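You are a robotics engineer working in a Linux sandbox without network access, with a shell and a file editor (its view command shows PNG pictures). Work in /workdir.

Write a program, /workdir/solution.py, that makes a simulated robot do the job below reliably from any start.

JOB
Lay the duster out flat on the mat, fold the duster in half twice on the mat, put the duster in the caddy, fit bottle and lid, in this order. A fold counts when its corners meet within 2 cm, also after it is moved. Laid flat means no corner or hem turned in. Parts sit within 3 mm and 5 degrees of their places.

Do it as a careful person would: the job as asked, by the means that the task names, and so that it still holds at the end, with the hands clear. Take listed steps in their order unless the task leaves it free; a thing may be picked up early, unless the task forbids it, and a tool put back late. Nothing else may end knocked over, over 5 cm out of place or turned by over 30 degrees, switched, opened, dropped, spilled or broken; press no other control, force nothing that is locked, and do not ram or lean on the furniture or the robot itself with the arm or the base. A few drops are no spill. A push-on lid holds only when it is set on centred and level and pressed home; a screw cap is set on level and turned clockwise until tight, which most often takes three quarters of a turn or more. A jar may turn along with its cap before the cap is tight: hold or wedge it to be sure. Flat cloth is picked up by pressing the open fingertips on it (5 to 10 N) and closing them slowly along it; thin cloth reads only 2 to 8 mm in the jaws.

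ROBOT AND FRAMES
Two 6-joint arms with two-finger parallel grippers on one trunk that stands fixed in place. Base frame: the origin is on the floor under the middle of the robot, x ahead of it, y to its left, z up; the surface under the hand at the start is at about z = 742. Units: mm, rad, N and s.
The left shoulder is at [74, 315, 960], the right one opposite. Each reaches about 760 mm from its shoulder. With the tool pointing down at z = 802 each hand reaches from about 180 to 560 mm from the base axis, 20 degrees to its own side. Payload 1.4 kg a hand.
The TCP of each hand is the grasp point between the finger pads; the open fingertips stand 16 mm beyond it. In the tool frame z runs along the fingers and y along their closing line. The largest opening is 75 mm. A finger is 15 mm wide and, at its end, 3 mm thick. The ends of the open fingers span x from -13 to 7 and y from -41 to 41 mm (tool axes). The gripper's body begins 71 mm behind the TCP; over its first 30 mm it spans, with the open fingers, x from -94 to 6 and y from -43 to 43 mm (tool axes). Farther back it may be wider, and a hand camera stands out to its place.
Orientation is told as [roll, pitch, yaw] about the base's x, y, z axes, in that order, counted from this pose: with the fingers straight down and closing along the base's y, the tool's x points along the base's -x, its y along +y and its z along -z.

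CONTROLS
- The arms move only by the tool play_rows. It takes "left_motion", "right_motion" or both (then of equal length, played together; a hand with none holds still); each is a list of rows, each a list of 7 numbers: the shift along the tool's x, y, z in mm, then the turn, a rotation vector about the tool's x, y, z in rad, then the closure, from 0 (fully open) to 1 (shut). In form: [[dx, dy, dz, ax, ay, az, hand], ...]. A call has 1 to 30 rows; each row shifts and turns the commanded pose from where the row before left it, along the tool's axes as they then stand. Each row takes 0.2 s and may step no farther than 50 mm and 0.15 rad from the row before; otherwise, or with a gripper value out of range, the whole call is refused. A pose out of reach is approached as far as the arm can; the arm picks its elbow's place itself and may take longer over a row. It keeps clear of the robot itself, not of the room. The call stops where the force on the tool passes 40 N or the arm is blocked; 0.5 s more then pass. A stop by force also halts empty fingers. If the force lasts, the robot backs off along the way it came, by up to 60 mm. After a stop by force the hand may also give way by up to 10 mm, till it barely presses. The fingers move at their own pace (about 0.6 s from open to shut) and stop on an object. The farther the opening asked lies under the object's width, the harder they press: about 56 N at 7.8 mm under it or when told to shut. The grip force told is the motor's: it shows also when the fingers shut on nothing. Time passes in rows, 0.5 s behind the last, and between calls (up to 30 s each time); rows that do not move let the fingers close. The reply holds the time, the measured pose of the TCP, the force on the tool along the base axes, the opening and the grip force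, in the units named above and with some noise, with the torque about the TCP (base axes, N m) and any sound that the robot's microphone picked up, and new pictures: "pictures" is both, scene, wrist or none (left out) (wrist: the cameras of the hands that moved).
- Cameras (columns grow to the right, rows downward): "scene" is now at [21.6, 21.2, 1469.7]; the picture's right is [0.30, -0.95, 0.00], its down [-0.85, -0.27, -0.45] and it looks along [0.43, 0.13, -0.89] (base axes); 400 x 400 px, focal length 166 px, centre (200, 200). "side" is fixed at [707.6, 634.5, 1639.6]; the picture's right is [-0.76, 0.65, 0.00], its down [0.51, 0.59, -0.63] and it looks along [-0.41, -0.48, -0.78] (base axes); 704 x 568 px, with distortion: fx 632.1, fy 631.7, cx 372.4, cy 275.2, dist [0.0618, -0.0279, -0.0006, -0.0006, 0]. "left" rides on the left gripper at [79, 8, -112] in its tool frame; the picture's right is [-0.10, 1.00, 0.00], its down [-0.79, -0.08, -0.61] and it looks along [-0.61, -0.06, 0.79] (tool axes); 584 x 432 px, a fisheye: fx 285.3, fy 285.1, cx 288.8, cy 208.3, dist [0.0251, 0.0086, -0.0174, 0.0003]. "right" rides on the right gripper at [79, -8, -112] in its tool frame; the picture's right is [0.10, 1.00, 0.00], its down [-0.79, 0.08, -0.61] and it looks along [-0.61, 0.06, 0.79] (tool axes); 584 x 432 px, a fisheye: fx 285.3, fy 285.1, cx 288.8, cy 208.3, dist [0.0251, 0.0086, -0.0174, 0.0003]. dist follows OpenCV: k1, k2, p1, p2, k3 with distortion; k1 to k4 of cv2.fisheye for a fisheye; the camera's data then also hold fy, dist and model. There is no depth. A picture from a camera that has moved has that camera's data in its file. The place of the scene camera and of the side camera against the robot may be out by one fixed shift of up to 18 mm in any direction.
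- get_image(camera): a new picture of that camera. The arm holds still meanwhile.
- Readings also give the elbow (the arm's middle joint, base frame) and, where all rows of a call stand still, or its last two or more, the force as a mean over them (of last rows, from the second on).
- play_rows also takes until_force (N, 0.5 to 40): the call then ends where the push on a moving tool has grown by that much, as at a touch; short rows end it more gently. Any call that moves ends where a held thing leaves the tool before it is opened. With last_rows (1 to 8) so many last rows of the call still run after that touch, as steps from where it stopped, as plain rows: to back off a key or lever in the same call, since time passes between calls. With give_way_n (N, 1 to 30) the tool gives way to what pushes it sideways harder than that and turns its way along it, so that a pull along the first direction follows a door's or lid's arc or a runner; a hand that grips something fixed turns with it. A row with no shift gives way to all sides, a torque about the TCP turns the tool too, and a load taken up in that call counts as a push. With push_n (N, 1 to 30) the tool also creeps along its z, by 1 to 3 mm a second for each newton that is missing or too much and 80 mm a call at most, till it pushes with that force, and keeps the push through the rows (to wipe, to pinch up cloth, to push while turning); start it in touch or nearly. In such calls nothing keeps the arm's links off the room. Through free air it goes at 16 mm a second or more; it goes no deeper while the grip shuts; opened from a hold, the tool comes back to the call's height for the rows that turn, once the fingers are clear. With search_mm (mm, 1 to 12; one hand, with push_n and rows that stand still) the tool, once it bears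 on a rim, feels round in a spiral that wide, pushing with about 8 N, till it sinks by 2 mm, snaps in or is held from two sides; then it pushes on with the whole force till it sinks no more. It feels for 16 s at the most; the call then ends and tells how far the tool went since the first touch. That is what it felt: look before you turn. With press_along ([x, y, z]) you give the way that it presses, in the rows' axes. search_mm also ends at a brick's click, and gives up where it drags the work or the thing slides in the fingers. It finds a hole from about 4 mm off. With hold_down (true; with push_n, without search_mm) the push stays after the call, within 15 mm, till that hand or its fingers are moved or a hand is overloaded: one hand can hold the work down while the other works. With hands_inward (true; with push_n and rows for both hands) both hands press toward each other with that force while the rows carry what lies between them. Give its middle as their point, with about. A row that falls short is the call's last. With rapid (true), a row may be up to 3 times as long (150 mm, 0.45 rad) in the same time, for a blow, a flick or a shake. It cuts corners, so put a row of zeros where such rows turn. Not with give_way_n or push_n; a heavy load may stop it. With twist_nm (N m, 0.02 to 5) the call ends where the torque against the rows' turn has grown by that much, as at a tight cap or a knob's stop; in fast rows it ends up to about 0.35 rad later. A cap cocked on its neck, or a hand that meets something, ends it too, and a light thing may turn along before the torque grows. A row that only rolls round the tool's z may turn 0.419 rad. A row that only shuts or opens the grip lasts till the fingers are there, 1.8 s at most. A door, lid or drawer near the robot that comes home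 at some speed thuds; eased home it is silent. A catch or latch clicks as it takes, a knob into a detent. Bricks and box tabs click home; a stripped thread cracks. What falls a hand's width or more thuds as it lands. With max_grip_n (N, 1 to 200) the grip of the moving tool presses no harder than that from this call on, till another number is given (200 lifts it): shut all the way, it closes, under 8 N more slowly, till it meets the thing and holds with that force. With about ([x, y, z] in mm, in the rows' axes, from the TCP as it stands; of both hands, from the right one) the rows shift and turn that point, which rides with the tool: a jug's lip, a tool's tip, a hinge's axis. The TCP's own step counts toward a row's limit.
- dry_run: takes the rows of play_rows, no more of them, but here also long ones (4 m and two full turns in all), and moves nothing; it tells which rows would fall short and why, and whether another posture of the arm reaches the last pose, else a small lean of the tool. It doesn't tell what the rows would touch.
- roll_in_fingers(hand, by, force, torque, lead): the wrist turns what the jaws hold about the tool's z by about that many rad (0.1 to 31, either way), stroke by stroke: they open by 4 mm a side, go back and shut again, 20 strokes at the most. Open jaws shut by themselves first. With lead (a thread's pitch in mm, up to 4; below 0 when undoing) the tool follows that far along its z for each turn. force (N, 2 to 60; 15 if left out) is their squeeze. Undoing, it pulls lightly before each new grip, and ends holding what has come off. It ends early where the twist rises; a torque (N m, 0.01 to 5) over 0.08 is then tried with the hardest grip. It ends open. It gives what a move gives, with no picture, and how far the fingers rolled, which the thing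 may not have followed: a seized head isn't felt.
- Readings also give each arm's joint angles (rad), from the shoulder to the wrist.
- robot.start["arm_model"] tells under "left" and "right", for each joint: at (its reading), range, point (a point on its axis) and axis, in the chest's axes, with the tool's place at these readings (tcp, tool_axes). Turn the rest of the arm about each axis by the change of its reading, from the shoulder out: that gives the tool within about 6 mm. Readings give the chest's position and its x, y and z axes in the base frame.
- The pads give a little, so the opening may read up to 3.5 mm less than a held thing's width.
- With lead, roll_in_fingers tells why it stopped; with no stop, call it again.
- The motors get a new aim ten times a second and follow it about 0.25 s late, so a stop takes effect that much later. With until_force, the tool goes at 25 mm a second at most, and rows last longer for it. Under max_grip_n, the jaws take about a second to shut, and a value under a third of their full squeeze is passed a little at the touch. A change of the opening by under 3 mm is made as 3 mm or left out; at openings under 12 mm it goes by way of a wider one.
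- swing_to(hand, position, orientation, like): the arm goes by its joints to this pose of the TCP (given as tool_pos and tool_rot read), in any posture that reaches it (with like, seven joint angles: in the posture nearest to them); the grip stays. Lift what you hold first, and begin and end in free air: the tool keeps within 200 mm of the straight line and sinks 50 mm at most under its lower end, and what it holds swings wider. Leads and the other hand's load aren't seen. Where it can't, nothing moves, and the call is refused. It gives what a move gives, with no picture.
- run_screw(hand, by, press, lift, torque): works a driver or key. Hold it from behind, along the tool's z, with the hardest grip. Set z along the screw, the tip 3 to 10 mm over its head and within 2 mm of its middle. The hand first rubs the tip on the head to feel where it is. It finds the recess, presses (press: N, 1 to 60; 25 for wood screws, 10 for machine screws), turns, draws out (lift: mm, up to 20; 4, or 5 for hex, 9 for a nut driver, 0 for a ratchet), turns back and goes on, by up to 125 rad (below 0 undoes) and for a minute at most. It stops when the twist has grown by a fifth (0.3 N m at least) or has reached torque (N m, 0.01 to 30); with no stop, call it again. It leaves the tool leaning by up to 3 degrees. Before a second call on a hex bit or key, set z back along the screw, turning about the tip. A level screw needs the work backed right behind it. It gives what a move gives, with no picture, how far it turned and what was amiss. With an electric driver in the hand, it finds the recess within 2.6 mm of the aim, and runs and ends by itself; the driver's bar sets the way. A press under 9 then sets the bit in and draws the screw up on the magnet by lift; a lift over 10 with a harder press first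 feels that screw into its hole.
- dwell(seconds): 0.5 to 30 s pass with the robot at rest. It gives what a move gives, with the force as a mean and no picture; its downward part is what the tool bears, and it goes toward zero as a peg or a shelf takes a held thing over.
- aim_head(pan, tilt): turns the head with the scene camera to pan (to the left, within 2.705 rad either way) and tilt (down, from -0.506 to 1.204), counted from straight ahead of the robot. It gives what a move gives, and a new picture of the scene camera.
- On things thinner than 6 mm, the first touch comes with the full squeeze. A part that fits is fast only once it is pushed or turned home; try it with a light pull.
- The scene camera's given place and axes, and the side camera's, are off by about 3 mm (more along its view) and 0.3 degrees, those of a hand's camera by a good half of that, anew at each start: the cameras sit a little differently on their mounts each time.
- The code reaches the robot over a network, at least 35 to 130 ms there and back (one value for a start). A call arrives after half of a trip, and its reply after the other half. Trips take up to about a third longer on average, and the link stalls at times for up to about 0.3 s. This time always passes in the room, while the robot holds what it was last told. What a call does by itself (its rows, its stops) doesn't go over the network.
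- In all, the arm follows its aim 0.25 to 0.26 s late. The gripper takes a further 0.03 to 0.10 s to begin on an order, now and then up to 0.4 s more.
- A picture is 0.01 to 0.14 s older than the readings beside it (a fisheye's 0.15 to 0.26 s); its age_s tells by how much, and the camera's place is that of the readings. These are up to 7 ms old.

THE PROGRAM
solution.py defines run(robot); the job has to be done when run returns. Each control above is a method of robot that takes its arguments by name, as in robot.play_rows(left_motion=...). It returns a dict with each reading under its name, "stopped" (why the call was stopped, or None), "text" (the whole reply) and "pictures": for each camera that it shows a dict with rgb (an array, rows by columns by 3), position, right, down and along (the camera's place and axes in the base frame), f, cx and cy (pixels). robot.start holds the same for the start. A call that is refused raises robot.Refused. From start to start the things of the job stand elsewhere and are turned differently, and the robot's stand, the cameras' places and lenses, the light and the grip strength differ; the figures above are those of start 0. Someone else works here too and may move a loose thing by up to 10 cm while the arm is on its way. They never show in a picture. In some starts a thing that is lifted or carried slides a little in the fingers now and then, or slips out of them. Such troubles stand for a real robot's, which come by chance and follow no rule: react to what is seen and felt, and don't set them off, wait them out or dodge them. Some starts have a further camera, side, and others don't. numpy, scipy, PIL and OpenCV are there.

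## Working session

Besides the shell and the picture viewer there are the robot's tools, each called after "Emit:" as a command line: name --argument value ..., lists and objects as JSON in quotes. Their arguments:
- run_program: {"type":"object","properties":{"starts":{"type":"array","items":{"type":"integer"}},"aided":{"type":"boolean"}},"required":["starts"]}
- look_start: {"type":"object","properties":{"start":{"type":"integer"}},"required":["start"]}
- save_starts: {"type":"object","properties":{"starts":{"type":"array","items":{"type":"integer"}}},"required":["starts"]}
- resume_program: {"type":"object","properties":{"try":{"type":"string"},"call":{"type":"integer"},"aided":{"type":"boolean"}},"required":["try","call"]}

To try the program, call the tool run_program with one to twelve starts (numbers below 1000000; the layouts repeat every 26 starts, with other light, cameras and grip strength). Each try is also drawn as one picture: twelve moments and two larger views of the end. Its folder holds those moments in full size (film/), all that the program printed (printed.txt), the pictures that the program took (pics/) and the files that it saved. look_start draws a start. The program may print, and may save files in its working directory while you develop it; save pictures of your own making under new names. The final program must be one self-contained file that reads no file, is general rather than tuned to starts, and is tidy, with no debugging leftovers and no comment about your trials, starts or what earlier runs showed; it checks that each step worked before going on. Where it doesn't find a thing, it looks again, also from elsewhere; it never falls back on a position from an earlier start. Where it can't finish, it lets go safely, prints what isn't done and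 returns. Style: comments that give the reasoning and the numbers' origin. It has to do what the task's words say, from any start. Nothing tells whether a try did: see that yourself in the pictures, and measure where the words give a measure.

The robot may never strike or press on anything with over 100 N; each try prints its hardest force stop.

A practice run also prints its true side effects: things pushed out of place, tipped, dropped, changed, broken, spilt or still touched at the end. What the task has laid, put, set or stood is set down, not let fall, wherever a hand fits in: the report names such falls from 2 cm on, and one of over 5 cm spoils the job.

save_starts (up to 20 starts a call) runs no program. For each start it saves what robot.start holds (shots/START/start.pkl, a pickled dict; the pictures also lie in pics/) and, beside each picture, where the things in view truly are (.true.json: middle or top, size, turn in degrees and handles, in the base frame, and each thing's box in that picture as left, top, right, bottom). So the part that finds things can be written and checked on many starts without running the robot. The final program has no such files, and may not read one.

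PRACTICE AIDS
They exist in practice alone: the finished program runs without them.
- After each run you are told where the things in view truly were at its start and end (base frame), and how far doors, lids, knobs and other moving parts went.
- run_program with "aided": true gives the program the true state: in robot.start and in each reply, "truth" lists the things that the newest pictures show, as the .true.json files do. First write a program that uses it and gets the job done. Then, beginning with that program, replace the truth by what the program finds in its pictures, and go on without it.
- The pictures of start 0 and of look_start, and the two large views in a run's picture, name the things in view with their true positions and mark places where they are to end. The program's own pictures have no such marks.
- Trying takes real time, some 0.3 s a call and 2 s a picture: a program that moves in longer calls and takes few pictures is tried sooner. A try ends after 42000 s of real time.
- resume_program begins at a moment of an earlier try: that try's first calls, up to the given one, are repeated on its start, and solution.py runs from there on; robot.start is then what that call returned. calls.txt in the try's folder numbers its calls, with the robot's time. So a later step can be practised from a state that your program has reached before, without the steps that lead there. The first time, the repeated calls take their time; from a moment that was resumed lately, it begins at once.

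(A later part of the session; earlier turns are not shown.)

```bash
cd /workdir; cat src/p09_folding.py
```

```text
# ----------------------------------------------------------------------------
# Folding the duster and putting it away
#
# The first fold is draped: the duster is pinched on its middle line and lifted,
# so that its halves hang against each other, and is then laid down trailing.
# The strip that this gives would hang in flutes, so its end is laid over instead.
# ----------------------------------------------------------------------------

FOLD_BITE = 44.0
HANG = DUSTER / 2 - FOLD_BITE / 2       # what hangs below the jaws
SLANTS = [1.1, 1.27, 1.4]
# The strip's upper half is the inner one in the second fold, and comes out of that 15 mm ahead of the
# outer. If it starts short by half of that, neither end is out by more.
LEAD = 7.0


class Drape(TwoHands):
    """The way in which both hands lift the duster by a fold and lay it down around `centre`.

    They turn it by about `slant`, so that the strip points away from the robot: only so can both get
    at its far end. It is drawn toward the side of the hand at that end, which then keeps its hold."""

    MOST = 2.4      # left to the last joint's end stop

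    def __init__(self, rig, stances, centre, slant):
        super().__init__(stances)
        self.rig, self.centre, self.slant, self.far = rig, centre, slant, "left" if slant < 0 else "right"
        self.twist, self.way, across = wrap(slant + np.pi / 2 - self.line), -along(slant), along(slant + np.pi / 2)
        self.end = centre + (HANG - DUSTER / 4) * self.way
        self.strip = Square(centre, heading(self.way), (DUSTER / 4 - 2, DUSTER / 2))
        # The run is as long as the room allows; what it has beyond HANG drags the hems straight.
        for self.run in range(240, 150, -10):
            self.start = self.end - self.run * self.way
            hems = self.start + np.outer((1, -1), across) * (self.width / 2 + 20)
            if rig.floor.outside(hems).max() < 20 and hems[:, 0].min() > 235:
                break

    def held(self, middle, height, share=1.0, swing=0.0):
        return {hand: Stance(s.tips, s.yaw, self.stances[hand].pitch, self.stances[hand].roll).swung(-swing * self.way).eased(hand)
                for hand, s in self.over(middle, height, share * self.twist, self.width + 2).items()}

    def lifting(self):
        return [(self.held(self.middle, height, 0), 16) for height in (90, HANG + 40)]

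    def laying(self):
        return [(self.held(self.middle + share * (self.start - self.middle), HANG + 30, share), 24) for share in (0.33, 0.67, 1)] + \
            [(self.held(self.start + 70 * self.way, HANG - 20), 20), (self.held(self.end - 35 * self.way, 26, 1, 0.3), 20),
             (self.held(self.end, 13, 1, 0.3), 12)]

    def cost(self):
        """Of turning the hands against the cloth, leaning them, coming near things, and a short run."""
        cost = (240 - self.run) / 100
        for stances in (self.held(self.start, HANG + 30), self.held(self.end + 30 * self.way, 13)):
            leans = [stance.lean(hand) for hand, stance in stances.items()]
            if None in leans or min(body_gap(hand, inverse(hand, *s.leant(hand, lean))[0])
                                    for (hand, s), lean in zip(stances.items(), leans)) < 0:
                return np.inf
            cost += sum(leans) + max(-self.rig.stance_gap(stances), 0) / 10
            cost += sum(abs(wrap(s.yaw - self.stances[hand].yaw - self.twist)) for hand, s in stances.items())
        return cost

    def perform(self):
        rig = self.rig
        say('drape', self.centre, 'twist', self.twist, 'way', self.way * 100, 'run', self.run, 'width', self.width, 'cost', float(self.cost())) #DEV
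        rig.line(*self.lifting(), still=2)
        dev_look(rig, [], 'draped') #DEV
        if len(holding(rig)) < 2:
            raise Failed("the duster slipped out of the jaws")
        rig.line(*self.laying(), still=1)
        rig.settle(SIDE, tries=1)
        dev_look(rig, SIDE, 'laid') #DEV
        self.release(OTHER[self.far])

    def release(self, hand):
        """The ridge that was in the jaws still stands; the rear finger tips it over forward."""
        rig = self.rig
        rig.grip({hand: 26}, still=1)
        rig.line((rig.shifted([hand], at(42 * self.way, 0)), 10), (rig.shifted([hand], at(44 * self.way, 45)), 20))
        rig.arms[hand].grip = None


def folded(duster, way, folds):
    """The rectangle of a duster with so many neat folds, its first axis toward the last one; else None.

    The layers can't be told apart from above, but where two corners miss each other, the outline
    is longer by half as much, or no rectangle."""
    box = duster.rectangle(way)
    stray = box.outside(duster.border)
    excess = 2 * box.half - ((143, 293), (143, 143))[folds - 1]
    dev_fold(DEV['rig'], duster, box, stray) #DEV
    return box if excess.min() > -12 and excess.max() < 20 and -30 < stray.min() and stray.max() < 16 else None


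def strain(rig, stances):
    """How awkward {hand: stance} is: leans and turned-back yaws in rad, and more where room is short."""
    cost, angles = 0.0, {}
    for hand, stance in stances.items():
        eased = stance.eased(hand)
        lean = eased.lean(hand)
        if lean is None:
            return np.inf
        angles[hand] = inverse(hand, *eased.leant(hand, lean))[0]
        room = rig.room_gap(hand, angles[hand])
        cost += lean + abs(wrap(eased.yaw - stance.yaw)) + max(14 - room, 0) / 25 + max(-room, 0) / 3
    return cost + max(-rig.arms_gap(angles), 0) / 4


def easiest(rig, options):
    """Of options (cost, {hand: stance}, ...), the one of least cost and strain, as (both together, its index)."""
    best = np.inf, 0
    for index in np.argsort([option[0] for option in options]):
        cost, *steps = options[index]
        if cost >= best[0]:
            break
        for stances in steps:
            cost += strain(rig, stances) / len(steps) if cost < best[0] else 0
        best = min(best, (cost, index))
    return best


def standing_corner(view, guess, hem, down):
    """Where a picture shows the corner of an upright piece of cloth near this guess; None if it doesn't.

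    Its edges run about along `hem` and `down` from it. The depth is taken from their plane."""
    uv = view.project([guess, guess + 10 * hem, guess + 10 * down])
    out, radius = -unit(unit(uv[1] - uv[0]) + unit(uv[2] - uv[0])), view.focal[0] * 42 / norm(guess - view.p)
    pixels = np.vstack([np.argwhere(part)[:, ::-1] for part in blobs(view.yellow(), 300)] + [uv[:1] - radius * out])
    pixels = pixels[np.linalg.norm(pixels - uv[0], axis=1) < radius + 1]
    tip = pixels[np.argmax(pixels @ out)] + out
    ray, normal = view.rot @ view.rays(tip)[0], np.cross(hem, down)
    return view.p + ray * ((guess - view.p) @ normal) / (ray @ normal) if norm(tip - uv[0]) < radius - 3 else None


class Doubling:
    """The way in which the strip's far end is laid over onto its near end.

    A new pinch would take only the top layer. But the `first` hand still holds the closed edge, from
    which both layers hang alike, and lifts it over the diagonal. That stands both hems on edge,
    and the `second` hand takes them by their faces beside the open corner."""

    ASTRIDE, SLIDING = 64.0, 14.0   # the second hand's openings
    CATCH = 48.0, 25.0              # where it comes astride: from the corner, and over the hems
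    HOLD = 22.0, 19.0               # where it shuts
    RISE = 14.0                     # by this the corner rises in between
    LIFT = 86.0, 83.0, 101.0 #DEV
    BEYOND = -8.0                   # the outer layer has the longer way round the fold, and ends 9 mm behind the inner
    ARC = [(-0.35, 0.68), (0.05, 0.85), (0.45, 0.68), (0.78, 0.36), (1, 0)]     # a little inside the taut circle

    def __init__(self, rig, strip):
        self.rig, self.first = rig, "left" if strip.axes[0][1] > 0 else "right"
        self.second, (self.width, self.length) = OTHER[self.first], 2 * strip.half
        self.across, self.way = strip.axes[0], -np.sign(strip.axes[1][0]) * strip.axes[1]
        self.origin = strip.centre - (self.length * self.way + self.width * self.across) / 2
        self.corner, self.end = self.place(7, 2, 17), self.place(self.length, 0, 0)
        self.diagonal, self.onward = unit(self.way + self.across), at(unit(self.way - self.across), 0)
        # Just so high that the hems are taut and upright. Any higher, and the inner one falls away from the outer.
        self.lifted = Stance(self.place(self.LIFT[0], self.width - self.LIFT[1], self.LIFT[2]), heading(-self.diagonal), 0.88)
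        cost, stance, _ = self.astride(self.corner)
        hem = self.hem_from(self.corner)[0]
        self.hold = self.HOLD
        # The hems slope when they are gripped. Unless that hand then brings them level, the open edge sags in a flute.
        leans = [lean for lean in product((0.6, 0.75, 0.9), (0, 0.15, 0.3), (0.7, 0.55, 0.4, 0.25, 0.1)) if sum(lean[:2]) > 0.7]
        more, index = easiest(rig, [(np.abs(np.subtract(lean, (0.6, stance.pointing() @ hem, 0.7))) @ (0.3, 2, 0.6),
                                     self.carried(lean, 1, 0), self.carried(lean, *self.ARC[2])) for lean in leans])
        self.lean, self.cost = leans[index], cost + more

    def place(self, onward, across, height):
        """Counted from the far end's open corner."""
        return at(self.origin + onward * self.way + across * self.across, MAT_Z + height)

    def for_second(self, options):
        cost, index = easiest(self.rig, [(cost, {self.first: self.lifted, self.second: stance}) for cost, stance in options])
        return cost, options[index][1]

    def watching(self):
        """The second hand looks at the face of the lifted end."""
        return self.for_second([(back / 200 + height / 100 - pitch, Stance(self.place(back, -back, height), heading(self.across - self.way), pitch))
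                                for back, height, pitch in product((35, 55, 75), (65, 90), (0.55, 0.4, 0.25))])[1]

    def hem_from(self, corner):
        """The ways along the standing hems, and from them down into the cloth."""
        hem, diagonal = unit(self.lifted.tips - corner), at(self.diagonal, 0)
        return hem, unit(diagonal - hem * (hem @ diagonal))

    def astride(self, corner):
        """The second hand's stances about the hems and beside the risen corner, as (cost, the one, the other)."""
        (hem, down), options, back = self.hem_from(corner), [], np.sign(cross2(self.way, self.across))
        rise = self.RISE * (self.onward + UP)
        places = corner + np.dot(self.CATCH, (hem, down)) - 5 * self.onward, corner + rise + np.dot(self.HOLD, (hem, down))
        for off, pitch, roll in product((0.2, 0.45, 0.7), (0.7, 0.55, 0.4), (0.15, 0.25)):
            stances = [Stance(tips, heading(self.diagonal) + back * off, pitch, back * roll).eased(self.second) for tips in places]
            # It must not turn while it slides, so it leans for the farther place from the start.
            lean, stance = max(((stance.lean(self.second) or 0, stance) for stance in stances), key=lambda pair: pair[0])
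            rot = stance.leant(self.second, lean)[1]
            catch, hold = (stance_of(tips - rot @ (-3, 0, TIP), rot) for tips in places)
            cost = 1.5 * np.arccos(min(abs(rot[:, 1] @ self.onward), 1)) + 1.5 * abs(rot[:, 2] @ hem) + 3 * abs(rot[2, 1])
            options.append((cost, {self.first: self.lifted, self.second: catch}, {self.first: self.lifted.moved(rise), self.second: hold}))
        cost, index = easiest(self.rig, options)
        return cost, options[index][1][self.second], options[index][2]

    def carried(self, lean, onward, up):
        """Both hands at a point of the arc, which is told in radii from the new fold.

        The roll in the first hand's jaws ends up pointing the other way, so that hand makes half a turn, as far as it can."""
        stances = {}
        for hand, (across, held), inward in zip((self.first, self.second), ((self.width - 17, 15), self.hold),
                                                (-lean[0] * self.across, lean[1] * self.across)):
            radius = self.length / 2 - held
            tips = self.end[:2] + (onward * radius + max(onward, 0) * self.BEYOND - self.length / 2) * self.way + across * self.across
            yaw = wrap(heading(inward if hand == self.first else self.across) - bearing(hand, tips)) - (hand == self.first) * SIDE[hand] * onward * np.pi / 2
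            stance = Stance(at(tips, MAT_Z + 18 + up * (radius - 12)), bearing(hand, tips) + np.clip(yaw, -1.85, 1.85))
            stances[hand] = stance.swung(inward - (hand == self.second) * lean[2] * max(onward, 0) * self.way)
        return stances

    def take_hems(self):
        """The second hand finds the standing corner, and shuts on the hems beside it."""
        rig, arm = self.rig, self.rig.arms[self.second]
        rig.line(({self.second: self.watching()}, 25), still=3)
        corner = standing_corner(rig.look(self.second), self.corner, *self.hem_from(self.corner))
        dev_at(self, 'lifted', [], corner) #DEV
        if corner is None:
            return False
        (hem, down), (cost, stance, risen) = self.hem_from(corner), self.astride(corner)
        if cost > 6:
            return False
        arm.grip, above = Grip(None, stance, self.ASTRIDE, np.zeros(2), cost), {self.second: stance.moved(-62 * down)}
        rig.line((above, 22), still=1)
        rig.line(({self.second: stance.moved(-24 * down)}, 14), ({self.second: stance}, 10), still=1)
        rig.settle([self.second], tries=2)
        dev_at(self, 'astride', [self.second], 'err', (arm.tips() - stance.tips).round().tolist(), 'cost', float(cost), 'level', float(arm.pose()[1][:, 2] @ hem), 'askew', float(np.arccos(abs(arm.pose()[1][:, 1] @ np.cross(hem, down)))), 'roll', float(arm.pose()[1][2, 1])) #DEV
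        # Between the nearly shut jaws the layers can't fall apart, so the first hand can draw the corner up clear of the strip.
        rig.rub({self.second: 5 * self.onward}, {self.second: self.SLIDING}, 0, 5)
        dev_at(self, 'loose', []) #DEV
        rig.line((risen, 5), still=1)
        rig.settle(SIDE, tries=2)
        corner = corner + rig.arms[self.first].tips() - self.lifted.tips
        self.hold = (arm.tips() - corner) @ hem, (arm.tips() - corner) @ down
        dev_at(self, 'slid', [self.second], np.array(self.hold)) #DEV
        rig.grip({self.second: 0}, still=2)
        dev_at(self, 'shut', []) #DEV
        if self.second in holding(rig) and arm.width < 6:   # more than that is a wad
            return True
        rig.grip({self.second: self.ASTRIDE / 2})
        rig.line(({**above, self.first: self.lifted}, 14))
        rig.grip({self.second: self.ASTRIDE})
        arm.grip = None
        return False

    def perform(self):
        rig = self.rig
        say('doubling', self.first, 'cost', float(self.cost), 'lean', self.lean, 'origin', self.origin, 'way', self.way * 100) #DEV
        rig.arms[self.second].closure = 1 - self.ASTRIDE / OPENING
        rig.swing({self.second: self.watching()})
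        dev_at(self, 'before', []) #DEV
        low = rig.arms[self.first].stance
        half_way = {self.first: Stance(self.place(45, self.width - 48, 60), heading(-self.across - 2 * self.way), 0.55)}
        rig.line((half_way, 14), ({self.first: self.lifted}, 14), still=1)
        rig.settle([self.first], tries=2)
        if not any(self.first in holding(rig) and self.take_hems() for _ in range(2)):
            rig.line(({self.second: self.watching()}, 25))
            rig.line((half_way, 14), ({self.first: low}, 12))
            let_go(rig, [self.first], 10)
            raise Failed("the hand got no hold on both hems")
        legs = [(self.carried(self.lean, *point), 15) for point in self.ARC]
        rig.line(*legs[:2], still=3)
        if len(holding(rig)) < 2:
            raise Failed("the duster slipped out of the jaws")
        # The pinch has shifted the strip a little, so its near corner is looked for anew.
        corners = [c.tip for c in Sighting(rig.look(self.second), self.end, 80).corners
                   if c.out @ unit(self.way - self.across) > 0.75 and norm(c.tip - self.end) < 45]
        self.end = min(corners, key=lambda tip: norm(tip - self.end), default=self.end)
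        dev_at(self, 'top', [], len(corners), self.end) #DEV
        rig.line(*[(self.carried(self.lean, *point), step) for point, step in zip(self.ARC[2:], (15, 12, 8))], still=1)
        rig.settle(SIDE, tries=2)
        dev_at(self, 'laid', [self.second]) #DEV
        # What stood in the jaws springs forward and flat as they make way.
        rig.grip(dict.fromkeys(SIDE, 26), still=1)
        rig.line((rig.shifted(SIDE, at(28 * self.way, 8)), 8), (rig.shifted(SIDE, at(24 * self.way, 90)), 25))
        for arm in rig.arms.values():
            arm.grip = None


def fold_grips(rig, duster):
    """Grips on the middles of the side hems. Both hands face right, so that they can turn on with the duster.

    Jaws that are turned against a hem shift the two halves along the fold as they shut. That makes
    up for any shear that the duster has, and gives the upper half its LEAD."""
    near_right, far_right, far_left, near_left = duster.quad(duster.rectangle(rig.floor.axes[0]))
    middles = {"left": (near_left + far_left) / 2, "right": (near_right + far_right) / 2}
    fold, choices = unit(middles["left"] - middles["right"]), []
    shear = (far_left - near_left + far_right - near_right) @ fold / 2
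    for hand, side in SIDE.items():
        spot, grips = Spot(middles[hand], side * fold), {}
        for skew in np.arange(-0.5, 0.51, 0.05):
            stance = stance_at(rig, hand, at(middles[hand] - (15 + 12 * abs(skew)) * spot.out, MAT_Z), heading(-fold) + skew)
            if stance:
                grips[np.sin(skew) * FOLD_BITE] = Grip(spot, stance, FOLD_BITE, np.zeros(2), (stance.pitch / 0.25)**2)
        choices.append(grips.items())
    # What the two hands differ by stays as slack in the lower half.
    pairs = [(((shear - (a + b) / 2 - LEAD) / 4)**2 + ((a - b) / 18)**2 + left.cost + right.cost, a, b, left, right)
             for (a, left), (b, right) in product(*choices)]
    if not pairs:
        raise Failed("the duster's hems are out of reach")
    best = min(pairs, key=lambda pair: pair[0])
    say('SKEW shear', float(shear), 'shifts', float(best[1]), float(best[2]), 'lead', float(shear - (best[1] + best[2]) / 2), 'pitch', best[3].stance.pitch, best[4].stance.pitch) #DEV
    return dict(zip(SIDE, best[3:]))


def plan_drape(rig, grips):
    """The drape from these grips that leaves the second fold easy."""
    drapes, best = [], (np.inf, None)
    for slant in rig.floor.yaw + np.array(SLANTS):
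        extent = DUSTER / 2 * np.abs(left_of(along(slant))) + DUSTER / 4 * np.abs(along(slant))
        for centre in {tuple(rig.floor.nearest(wish, extent - 5).round()) for wish in product((415, 430, 445), (-110, -50, 0, 50, 110))}:
            drape = Drape(rig, {hand: grip.stance for hand, grip in grips.items()}, np.array(centre), slant)
            drapes.append((drape.cost(), drape))
    for cost, drape in sorted(drapes, key=lambda pair: pair[0]):
        if cost + 2 < best[0]:    # no second fold comes cheaper than that
            best = min(best, (cost + Doubling(rig, drape.strip).cost, drape), key=lambda pair: pair[0])
    if best[1] is None:
        raise Failed("there is no room to fold the duster")
    say('plan', float(best[0]), [(h, g.stance.tips, round(g.stance.yaw, 2), round(g.stance.pitch, 1)) for h, g in grips.items()]) #DEV
    return best[1]


def fold_twice(rig, duster):
    """Both hands fold the flat duster; gives the packet as it should now lie."""
    grips = fold_grips(rig, duster)
    plan = plan_drape(rig, grips)
    if len(pinch(rig, grips)) < 2:
        raise Failed("the hands got no hold on the duster's hems")
    drape = Drape(rig, {hand: arm.stance for hand, arm in rig.arms.items()}, plan.centre, plan.slant)
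    drape.perform()
    views = look_at(rig, [OTHER[drape.far]], spread_over(drape.strip, MAT_Z), 320) + [rig.look(drape.far)]
    duster = Duster(views, drape.centre)
    duster.border = duster.border[np.linalg.norm(duster.border - rig.arms[drape.far].tips()[:2], axis=1) > 70]
    strip = folded(duster, drape.way, 1)
    save_state(rig, '1_%d' % DEV['calls']) #DEV
    if strip is None or drape.far not in holding(rig):
        drape.release(drape.far)
        raise Failed("the first fold is not neat")
    doubling = Doubling(rig, strip)
    doubling.perform()
    return Square(doubling.place(0.75 * doubling.length, doubling.width / 2, 0), heading(-doubling.way), DUSTER / 4)


def gather_edge(rig, packet):
    """The right hand takes the folded duster by its closed edge, while a left fingertip holds it down.

    One finger stands on the top layer, and the other is drawn to it along the mat, so that every layer rises between them."""
    arm, out, bite, force = rig.arms["right"], -packet.axes[1], 72, 5
    edge = packet.place((0, -packet.half[1]))

    def stance(width):
        roll = np.arcsin(12 / max(width, 28))     # the four layers are 12 mm thick
        return Stance(at(edge - (bite - 9) * out, MAT_Z) + width / 2 * at(np.cos(roll) * out, np.sin(roll)), packet.yaw, 0, roll)

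    stops = {Stance(at(edge - 100 * out, MAT_Z + 12), packet.yaw + off).swung(lean * out): abs(lean - 0.6) + 0.2 * abs(off)
             for lean, off in product((0.45, 0.6, 0.75, 0.9), (0, 0.5, -0.5, 1))}
    cost, index = easiest(rig, [(cost, *({"left": stop, "right": stance(width)} for width in (bite, 8))) for stop, cost in stops.items()])
    stop, spot = [*stops][index], Spot(edge, out, raised=True)
    say('backstop', float(cost), stop.tips, stop.yaw, stop.pitch, stop.roll) #DEV
    rig.arms["left"].closure, arm.closure, arm.grip = 1.0, 1 - bite / OPENING, Grip(spot, stance(bite), bite, np.zeros(2), 0)
    rig.swing({"left": stop.moved(60 * UP), "right": stance(bite).moved(at(10 * out, 70))}, still=3)
    if find_again(rig.look("right"), spot) is None:
        raise Failed("the duster is no longer where it was")
    rig.line(({"left": stop.moved(14 * UP), "right": stance(bite).moved(12 * UP)}, 20), still=1)
    rig.settle(SIDE, tries=2)
    rig.line(({"left": stop, "right": stance(bite)}, 7))
    rig.press(["left"], PRESS, still=0)
    commands = []
    for row, width in enumerate((bite, bite, bite, 65, 57, 50, 42, 33, 25, 16, 0, 0)):
        arm.stance, friction = stance(max(width, 8)), 0.7 * (width < bite)
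        angles = arm.pushing(arm.stance.pose("right"), force * at(-friction * out, -1), (-3, -max(width, 8) / 2, TIP))
        commands.append((angles + (0, 0, 0, 0, 0, 0.002 * (row % 2)), 1 - width / OPENING))    # see Rig.rub
    rig.play({"right": commands}, still=2)
    dev_pk(rig, 'shut', ['right'], out) #DEV
    rise(rig, ["left"])
    if "right" not in holding(rig) or arm.width < 3:    # that would be the top layer alone
        let_go(rig, ["right"], 0)
        raise Failed("the hand got no hold on the folded duster")
    rig.line((rig.shifted(["right"], at(20 * out, 16)), 8))
    park(rig, ["left"])


def put_away(rig, packet):
    """Takes the folded duster by its closed edge, and trails it over the caddy's rim.

    Held there, its layers can neither slide nor swing on each other. Hanging free
    it would droop and lose its shape, so its tail stays down all the way."""
    hand, caddy, out, way = "right", rig.caddy, -packet.axes[1], -rig.caddy.axes[1]
    dev_pk(rig, 'before', [], out) #DEV
    gather_edge(rig, packet)
    dev_pk(rig, 'held', [hand], out) #DEV
    # Its corners lag behind the turn, toward the robot.
    stance, middle = rig.arms[hand].stance, caddy.place((8, 0))
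    start, entry, share = stance.tips[:2], middle - (RIM_HALF + 10) * way, np.linspace(0, 1, 13)[1:, None]
    pull = 0.25 * norm(entry - start)
    curve = (1 - share)**2 * (start + share * (2 * start + 3 * pull * out)) + share**2 * ((3 - 2 * share) * entry - 3 * (1 - share) * pull * way)
    tail, legs = start - 70 * out, []
    for place in [*curve, *np.linspace(entry, middle + 27 * way, 10)[1:]]:
        ahead = unit(place - tail)
        tail, past = place - 70 * ahead, (place - middle) @ way + RIM_HALF
        z = np.interp(past, (-130, -30, 35, 80, 107, 123), (765, 818, 818, 798, 772, 757))
        legs.append(({hand: Stance(at(place, z), wrist_yaw(hand, place, stance.yaw + wrap(heading(ahead) - heading(out))))}, 12))
    rig.line(*legs[:12], still=1); dev_pk(rig, 'entry', [], way); legs = legs[12:] #DEV
    rig.line(*legs, still=1)
    dev_pk(rig, 'inside', [hand], way) #DEV
    if hand not in holding(rig):
        raise Failed("the duster slipped out of the jaws")
    if DEV['V'].get('smooth'): rig.rub({hand: at(28 * way, -2)}, {hand: 64}, 2.5, 7); rise(rig, [hand]); return way #DEV
    rig.rub({hand: at(6 * way, 2)}, {hand: 24}, 0, 3)
    rig.line((rig.shifted([hand], at(6 * way, 14)), 8), (rig.shifted([hand], 110 * UP), 30))
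    rig.arms[hand].grip = None
    return way


def smooth_in_caddy(rig, duster):
    """A fingertip draws the loose corners a little toward the caddy's corner, which spreads the ridge that the jaws have left."""
    arm, caddy = rig.arms["right"], rig.caddy
    way = unit(caddy.axes[1] - caddy.axes[0])
    corner = duster.border[np.argmax(duster.border @ way)]
    start, shift = caddy.nearest(corner - 30 * way, 26), caddy.nearest(corner + 30 * caddy.axes[1], 14) - corner
    stance = Stance(at(start, FLOOR_Z + 11), wrist_yaw("right", start, heading(-way))).swung(0.15 * way)
    say('SMOOTH', caddy.local(corner), caddy.local(corner + shift)) #DEV
    rig.swing({"right": stance.raised_to(RIM_Z + 50)})
    rig.line(({"right": stance.moved(14 * UP)}, 20), still=1)
    rig.settle(["right"], tries=1)
    rig.line(({"right": stance}, 10))
    rig.press(["right"], 5)
    rig.slide([{"right": shift}], 5, 0.3, exact=True)
    rise(rig, ["right"])


def look_into_caddy(rig):
    view = look_at(rig, ["right"], spread_over(rig.caddy, 770), 330)[0]
    return view, Duster([view], rig.caddy.centre, 200)


def lies_in_caddy(rig, way):
    """Still folded, and wholly below and within the rim, so that the lid will fit."""
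    view, duster = look_into_caddy(rig)
    dev_pk(rig, 'free', [], way) #DEV
    smooth_in_caddy(rig, duster)
    view, duster = look_into_caddy(rig)
    at_rim = view.on_plane(view.project(np.c_[duster.border, np.full(len(duster.border), CLOTH_Z)]), RIM_Z)
    say('in caddy', float(rig.caddy.outside(at_rim).max())) #DEV
    dev_pk(rig, 'after', [], way) #DEV
    return folded(duster, way, 2) is not None and rig.caddy.outside(at_rim).max() < 2


def stow_duster(rig):
    """Opens, folds and stows the duster. Each step starts from a new look, and a fold that is not neat is undone."""
    opener, work = Opener(rig), work_square(rig)
    packet, strayed, misses = None, False, 0
    packet = DEV.pop('resume', None) #DEV
    for _ in range(70):
        try:
            expected, packet = packet, None
            if expected:
                park(rig, ["left"])
                locate_caddy(rig)
            square = Square(expected.centre, expected.yaw, 100) if expected else Square(work.centre, work.yaw, work.half + 30)
            duster = None if strayed else survey(rig, SIDE, square, 320 if expected else 420)
            if duster is None or rig.mat.outside(duster.centre) > 0:
                strayed = False
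                fetch(rig)
                continue
            packet = folded(duster, expected.axes[0], 2) if expected and misses < 3 else None
            misses = misses + 1 if packet else 0
            if not packet: dev_round(rig, duster) #DEV
            if expected and not packet and DEV.get('once'): raise TimeUp() #DEV
            if packet or opener.is_done(duster): save_state(rig, '%d_%d' % (2 * bool(packet), DEV['calls'])) #DEV
            if packet:
                way = put_away(rig, packet)
                if lies_in_caddy(rig, way):
                    return
                if DEV.get('once'): raise TimeUp() #DEV
                packet, strayed = None, True
            elif opener.is_done(duster):
                opener = Opener(rig)
                packet = fold_twice(rig, duster)
            else:
                opener.step(duster)
        except Failed as failure:
            print("while handling the duster:", failure)
            say('FAILED', failure) #DEV
            if DEV.get('once'): raise TimeUp() #DEV
            retreat(rig)
    raise Failed("the duster is not folded and in the caddy")
```

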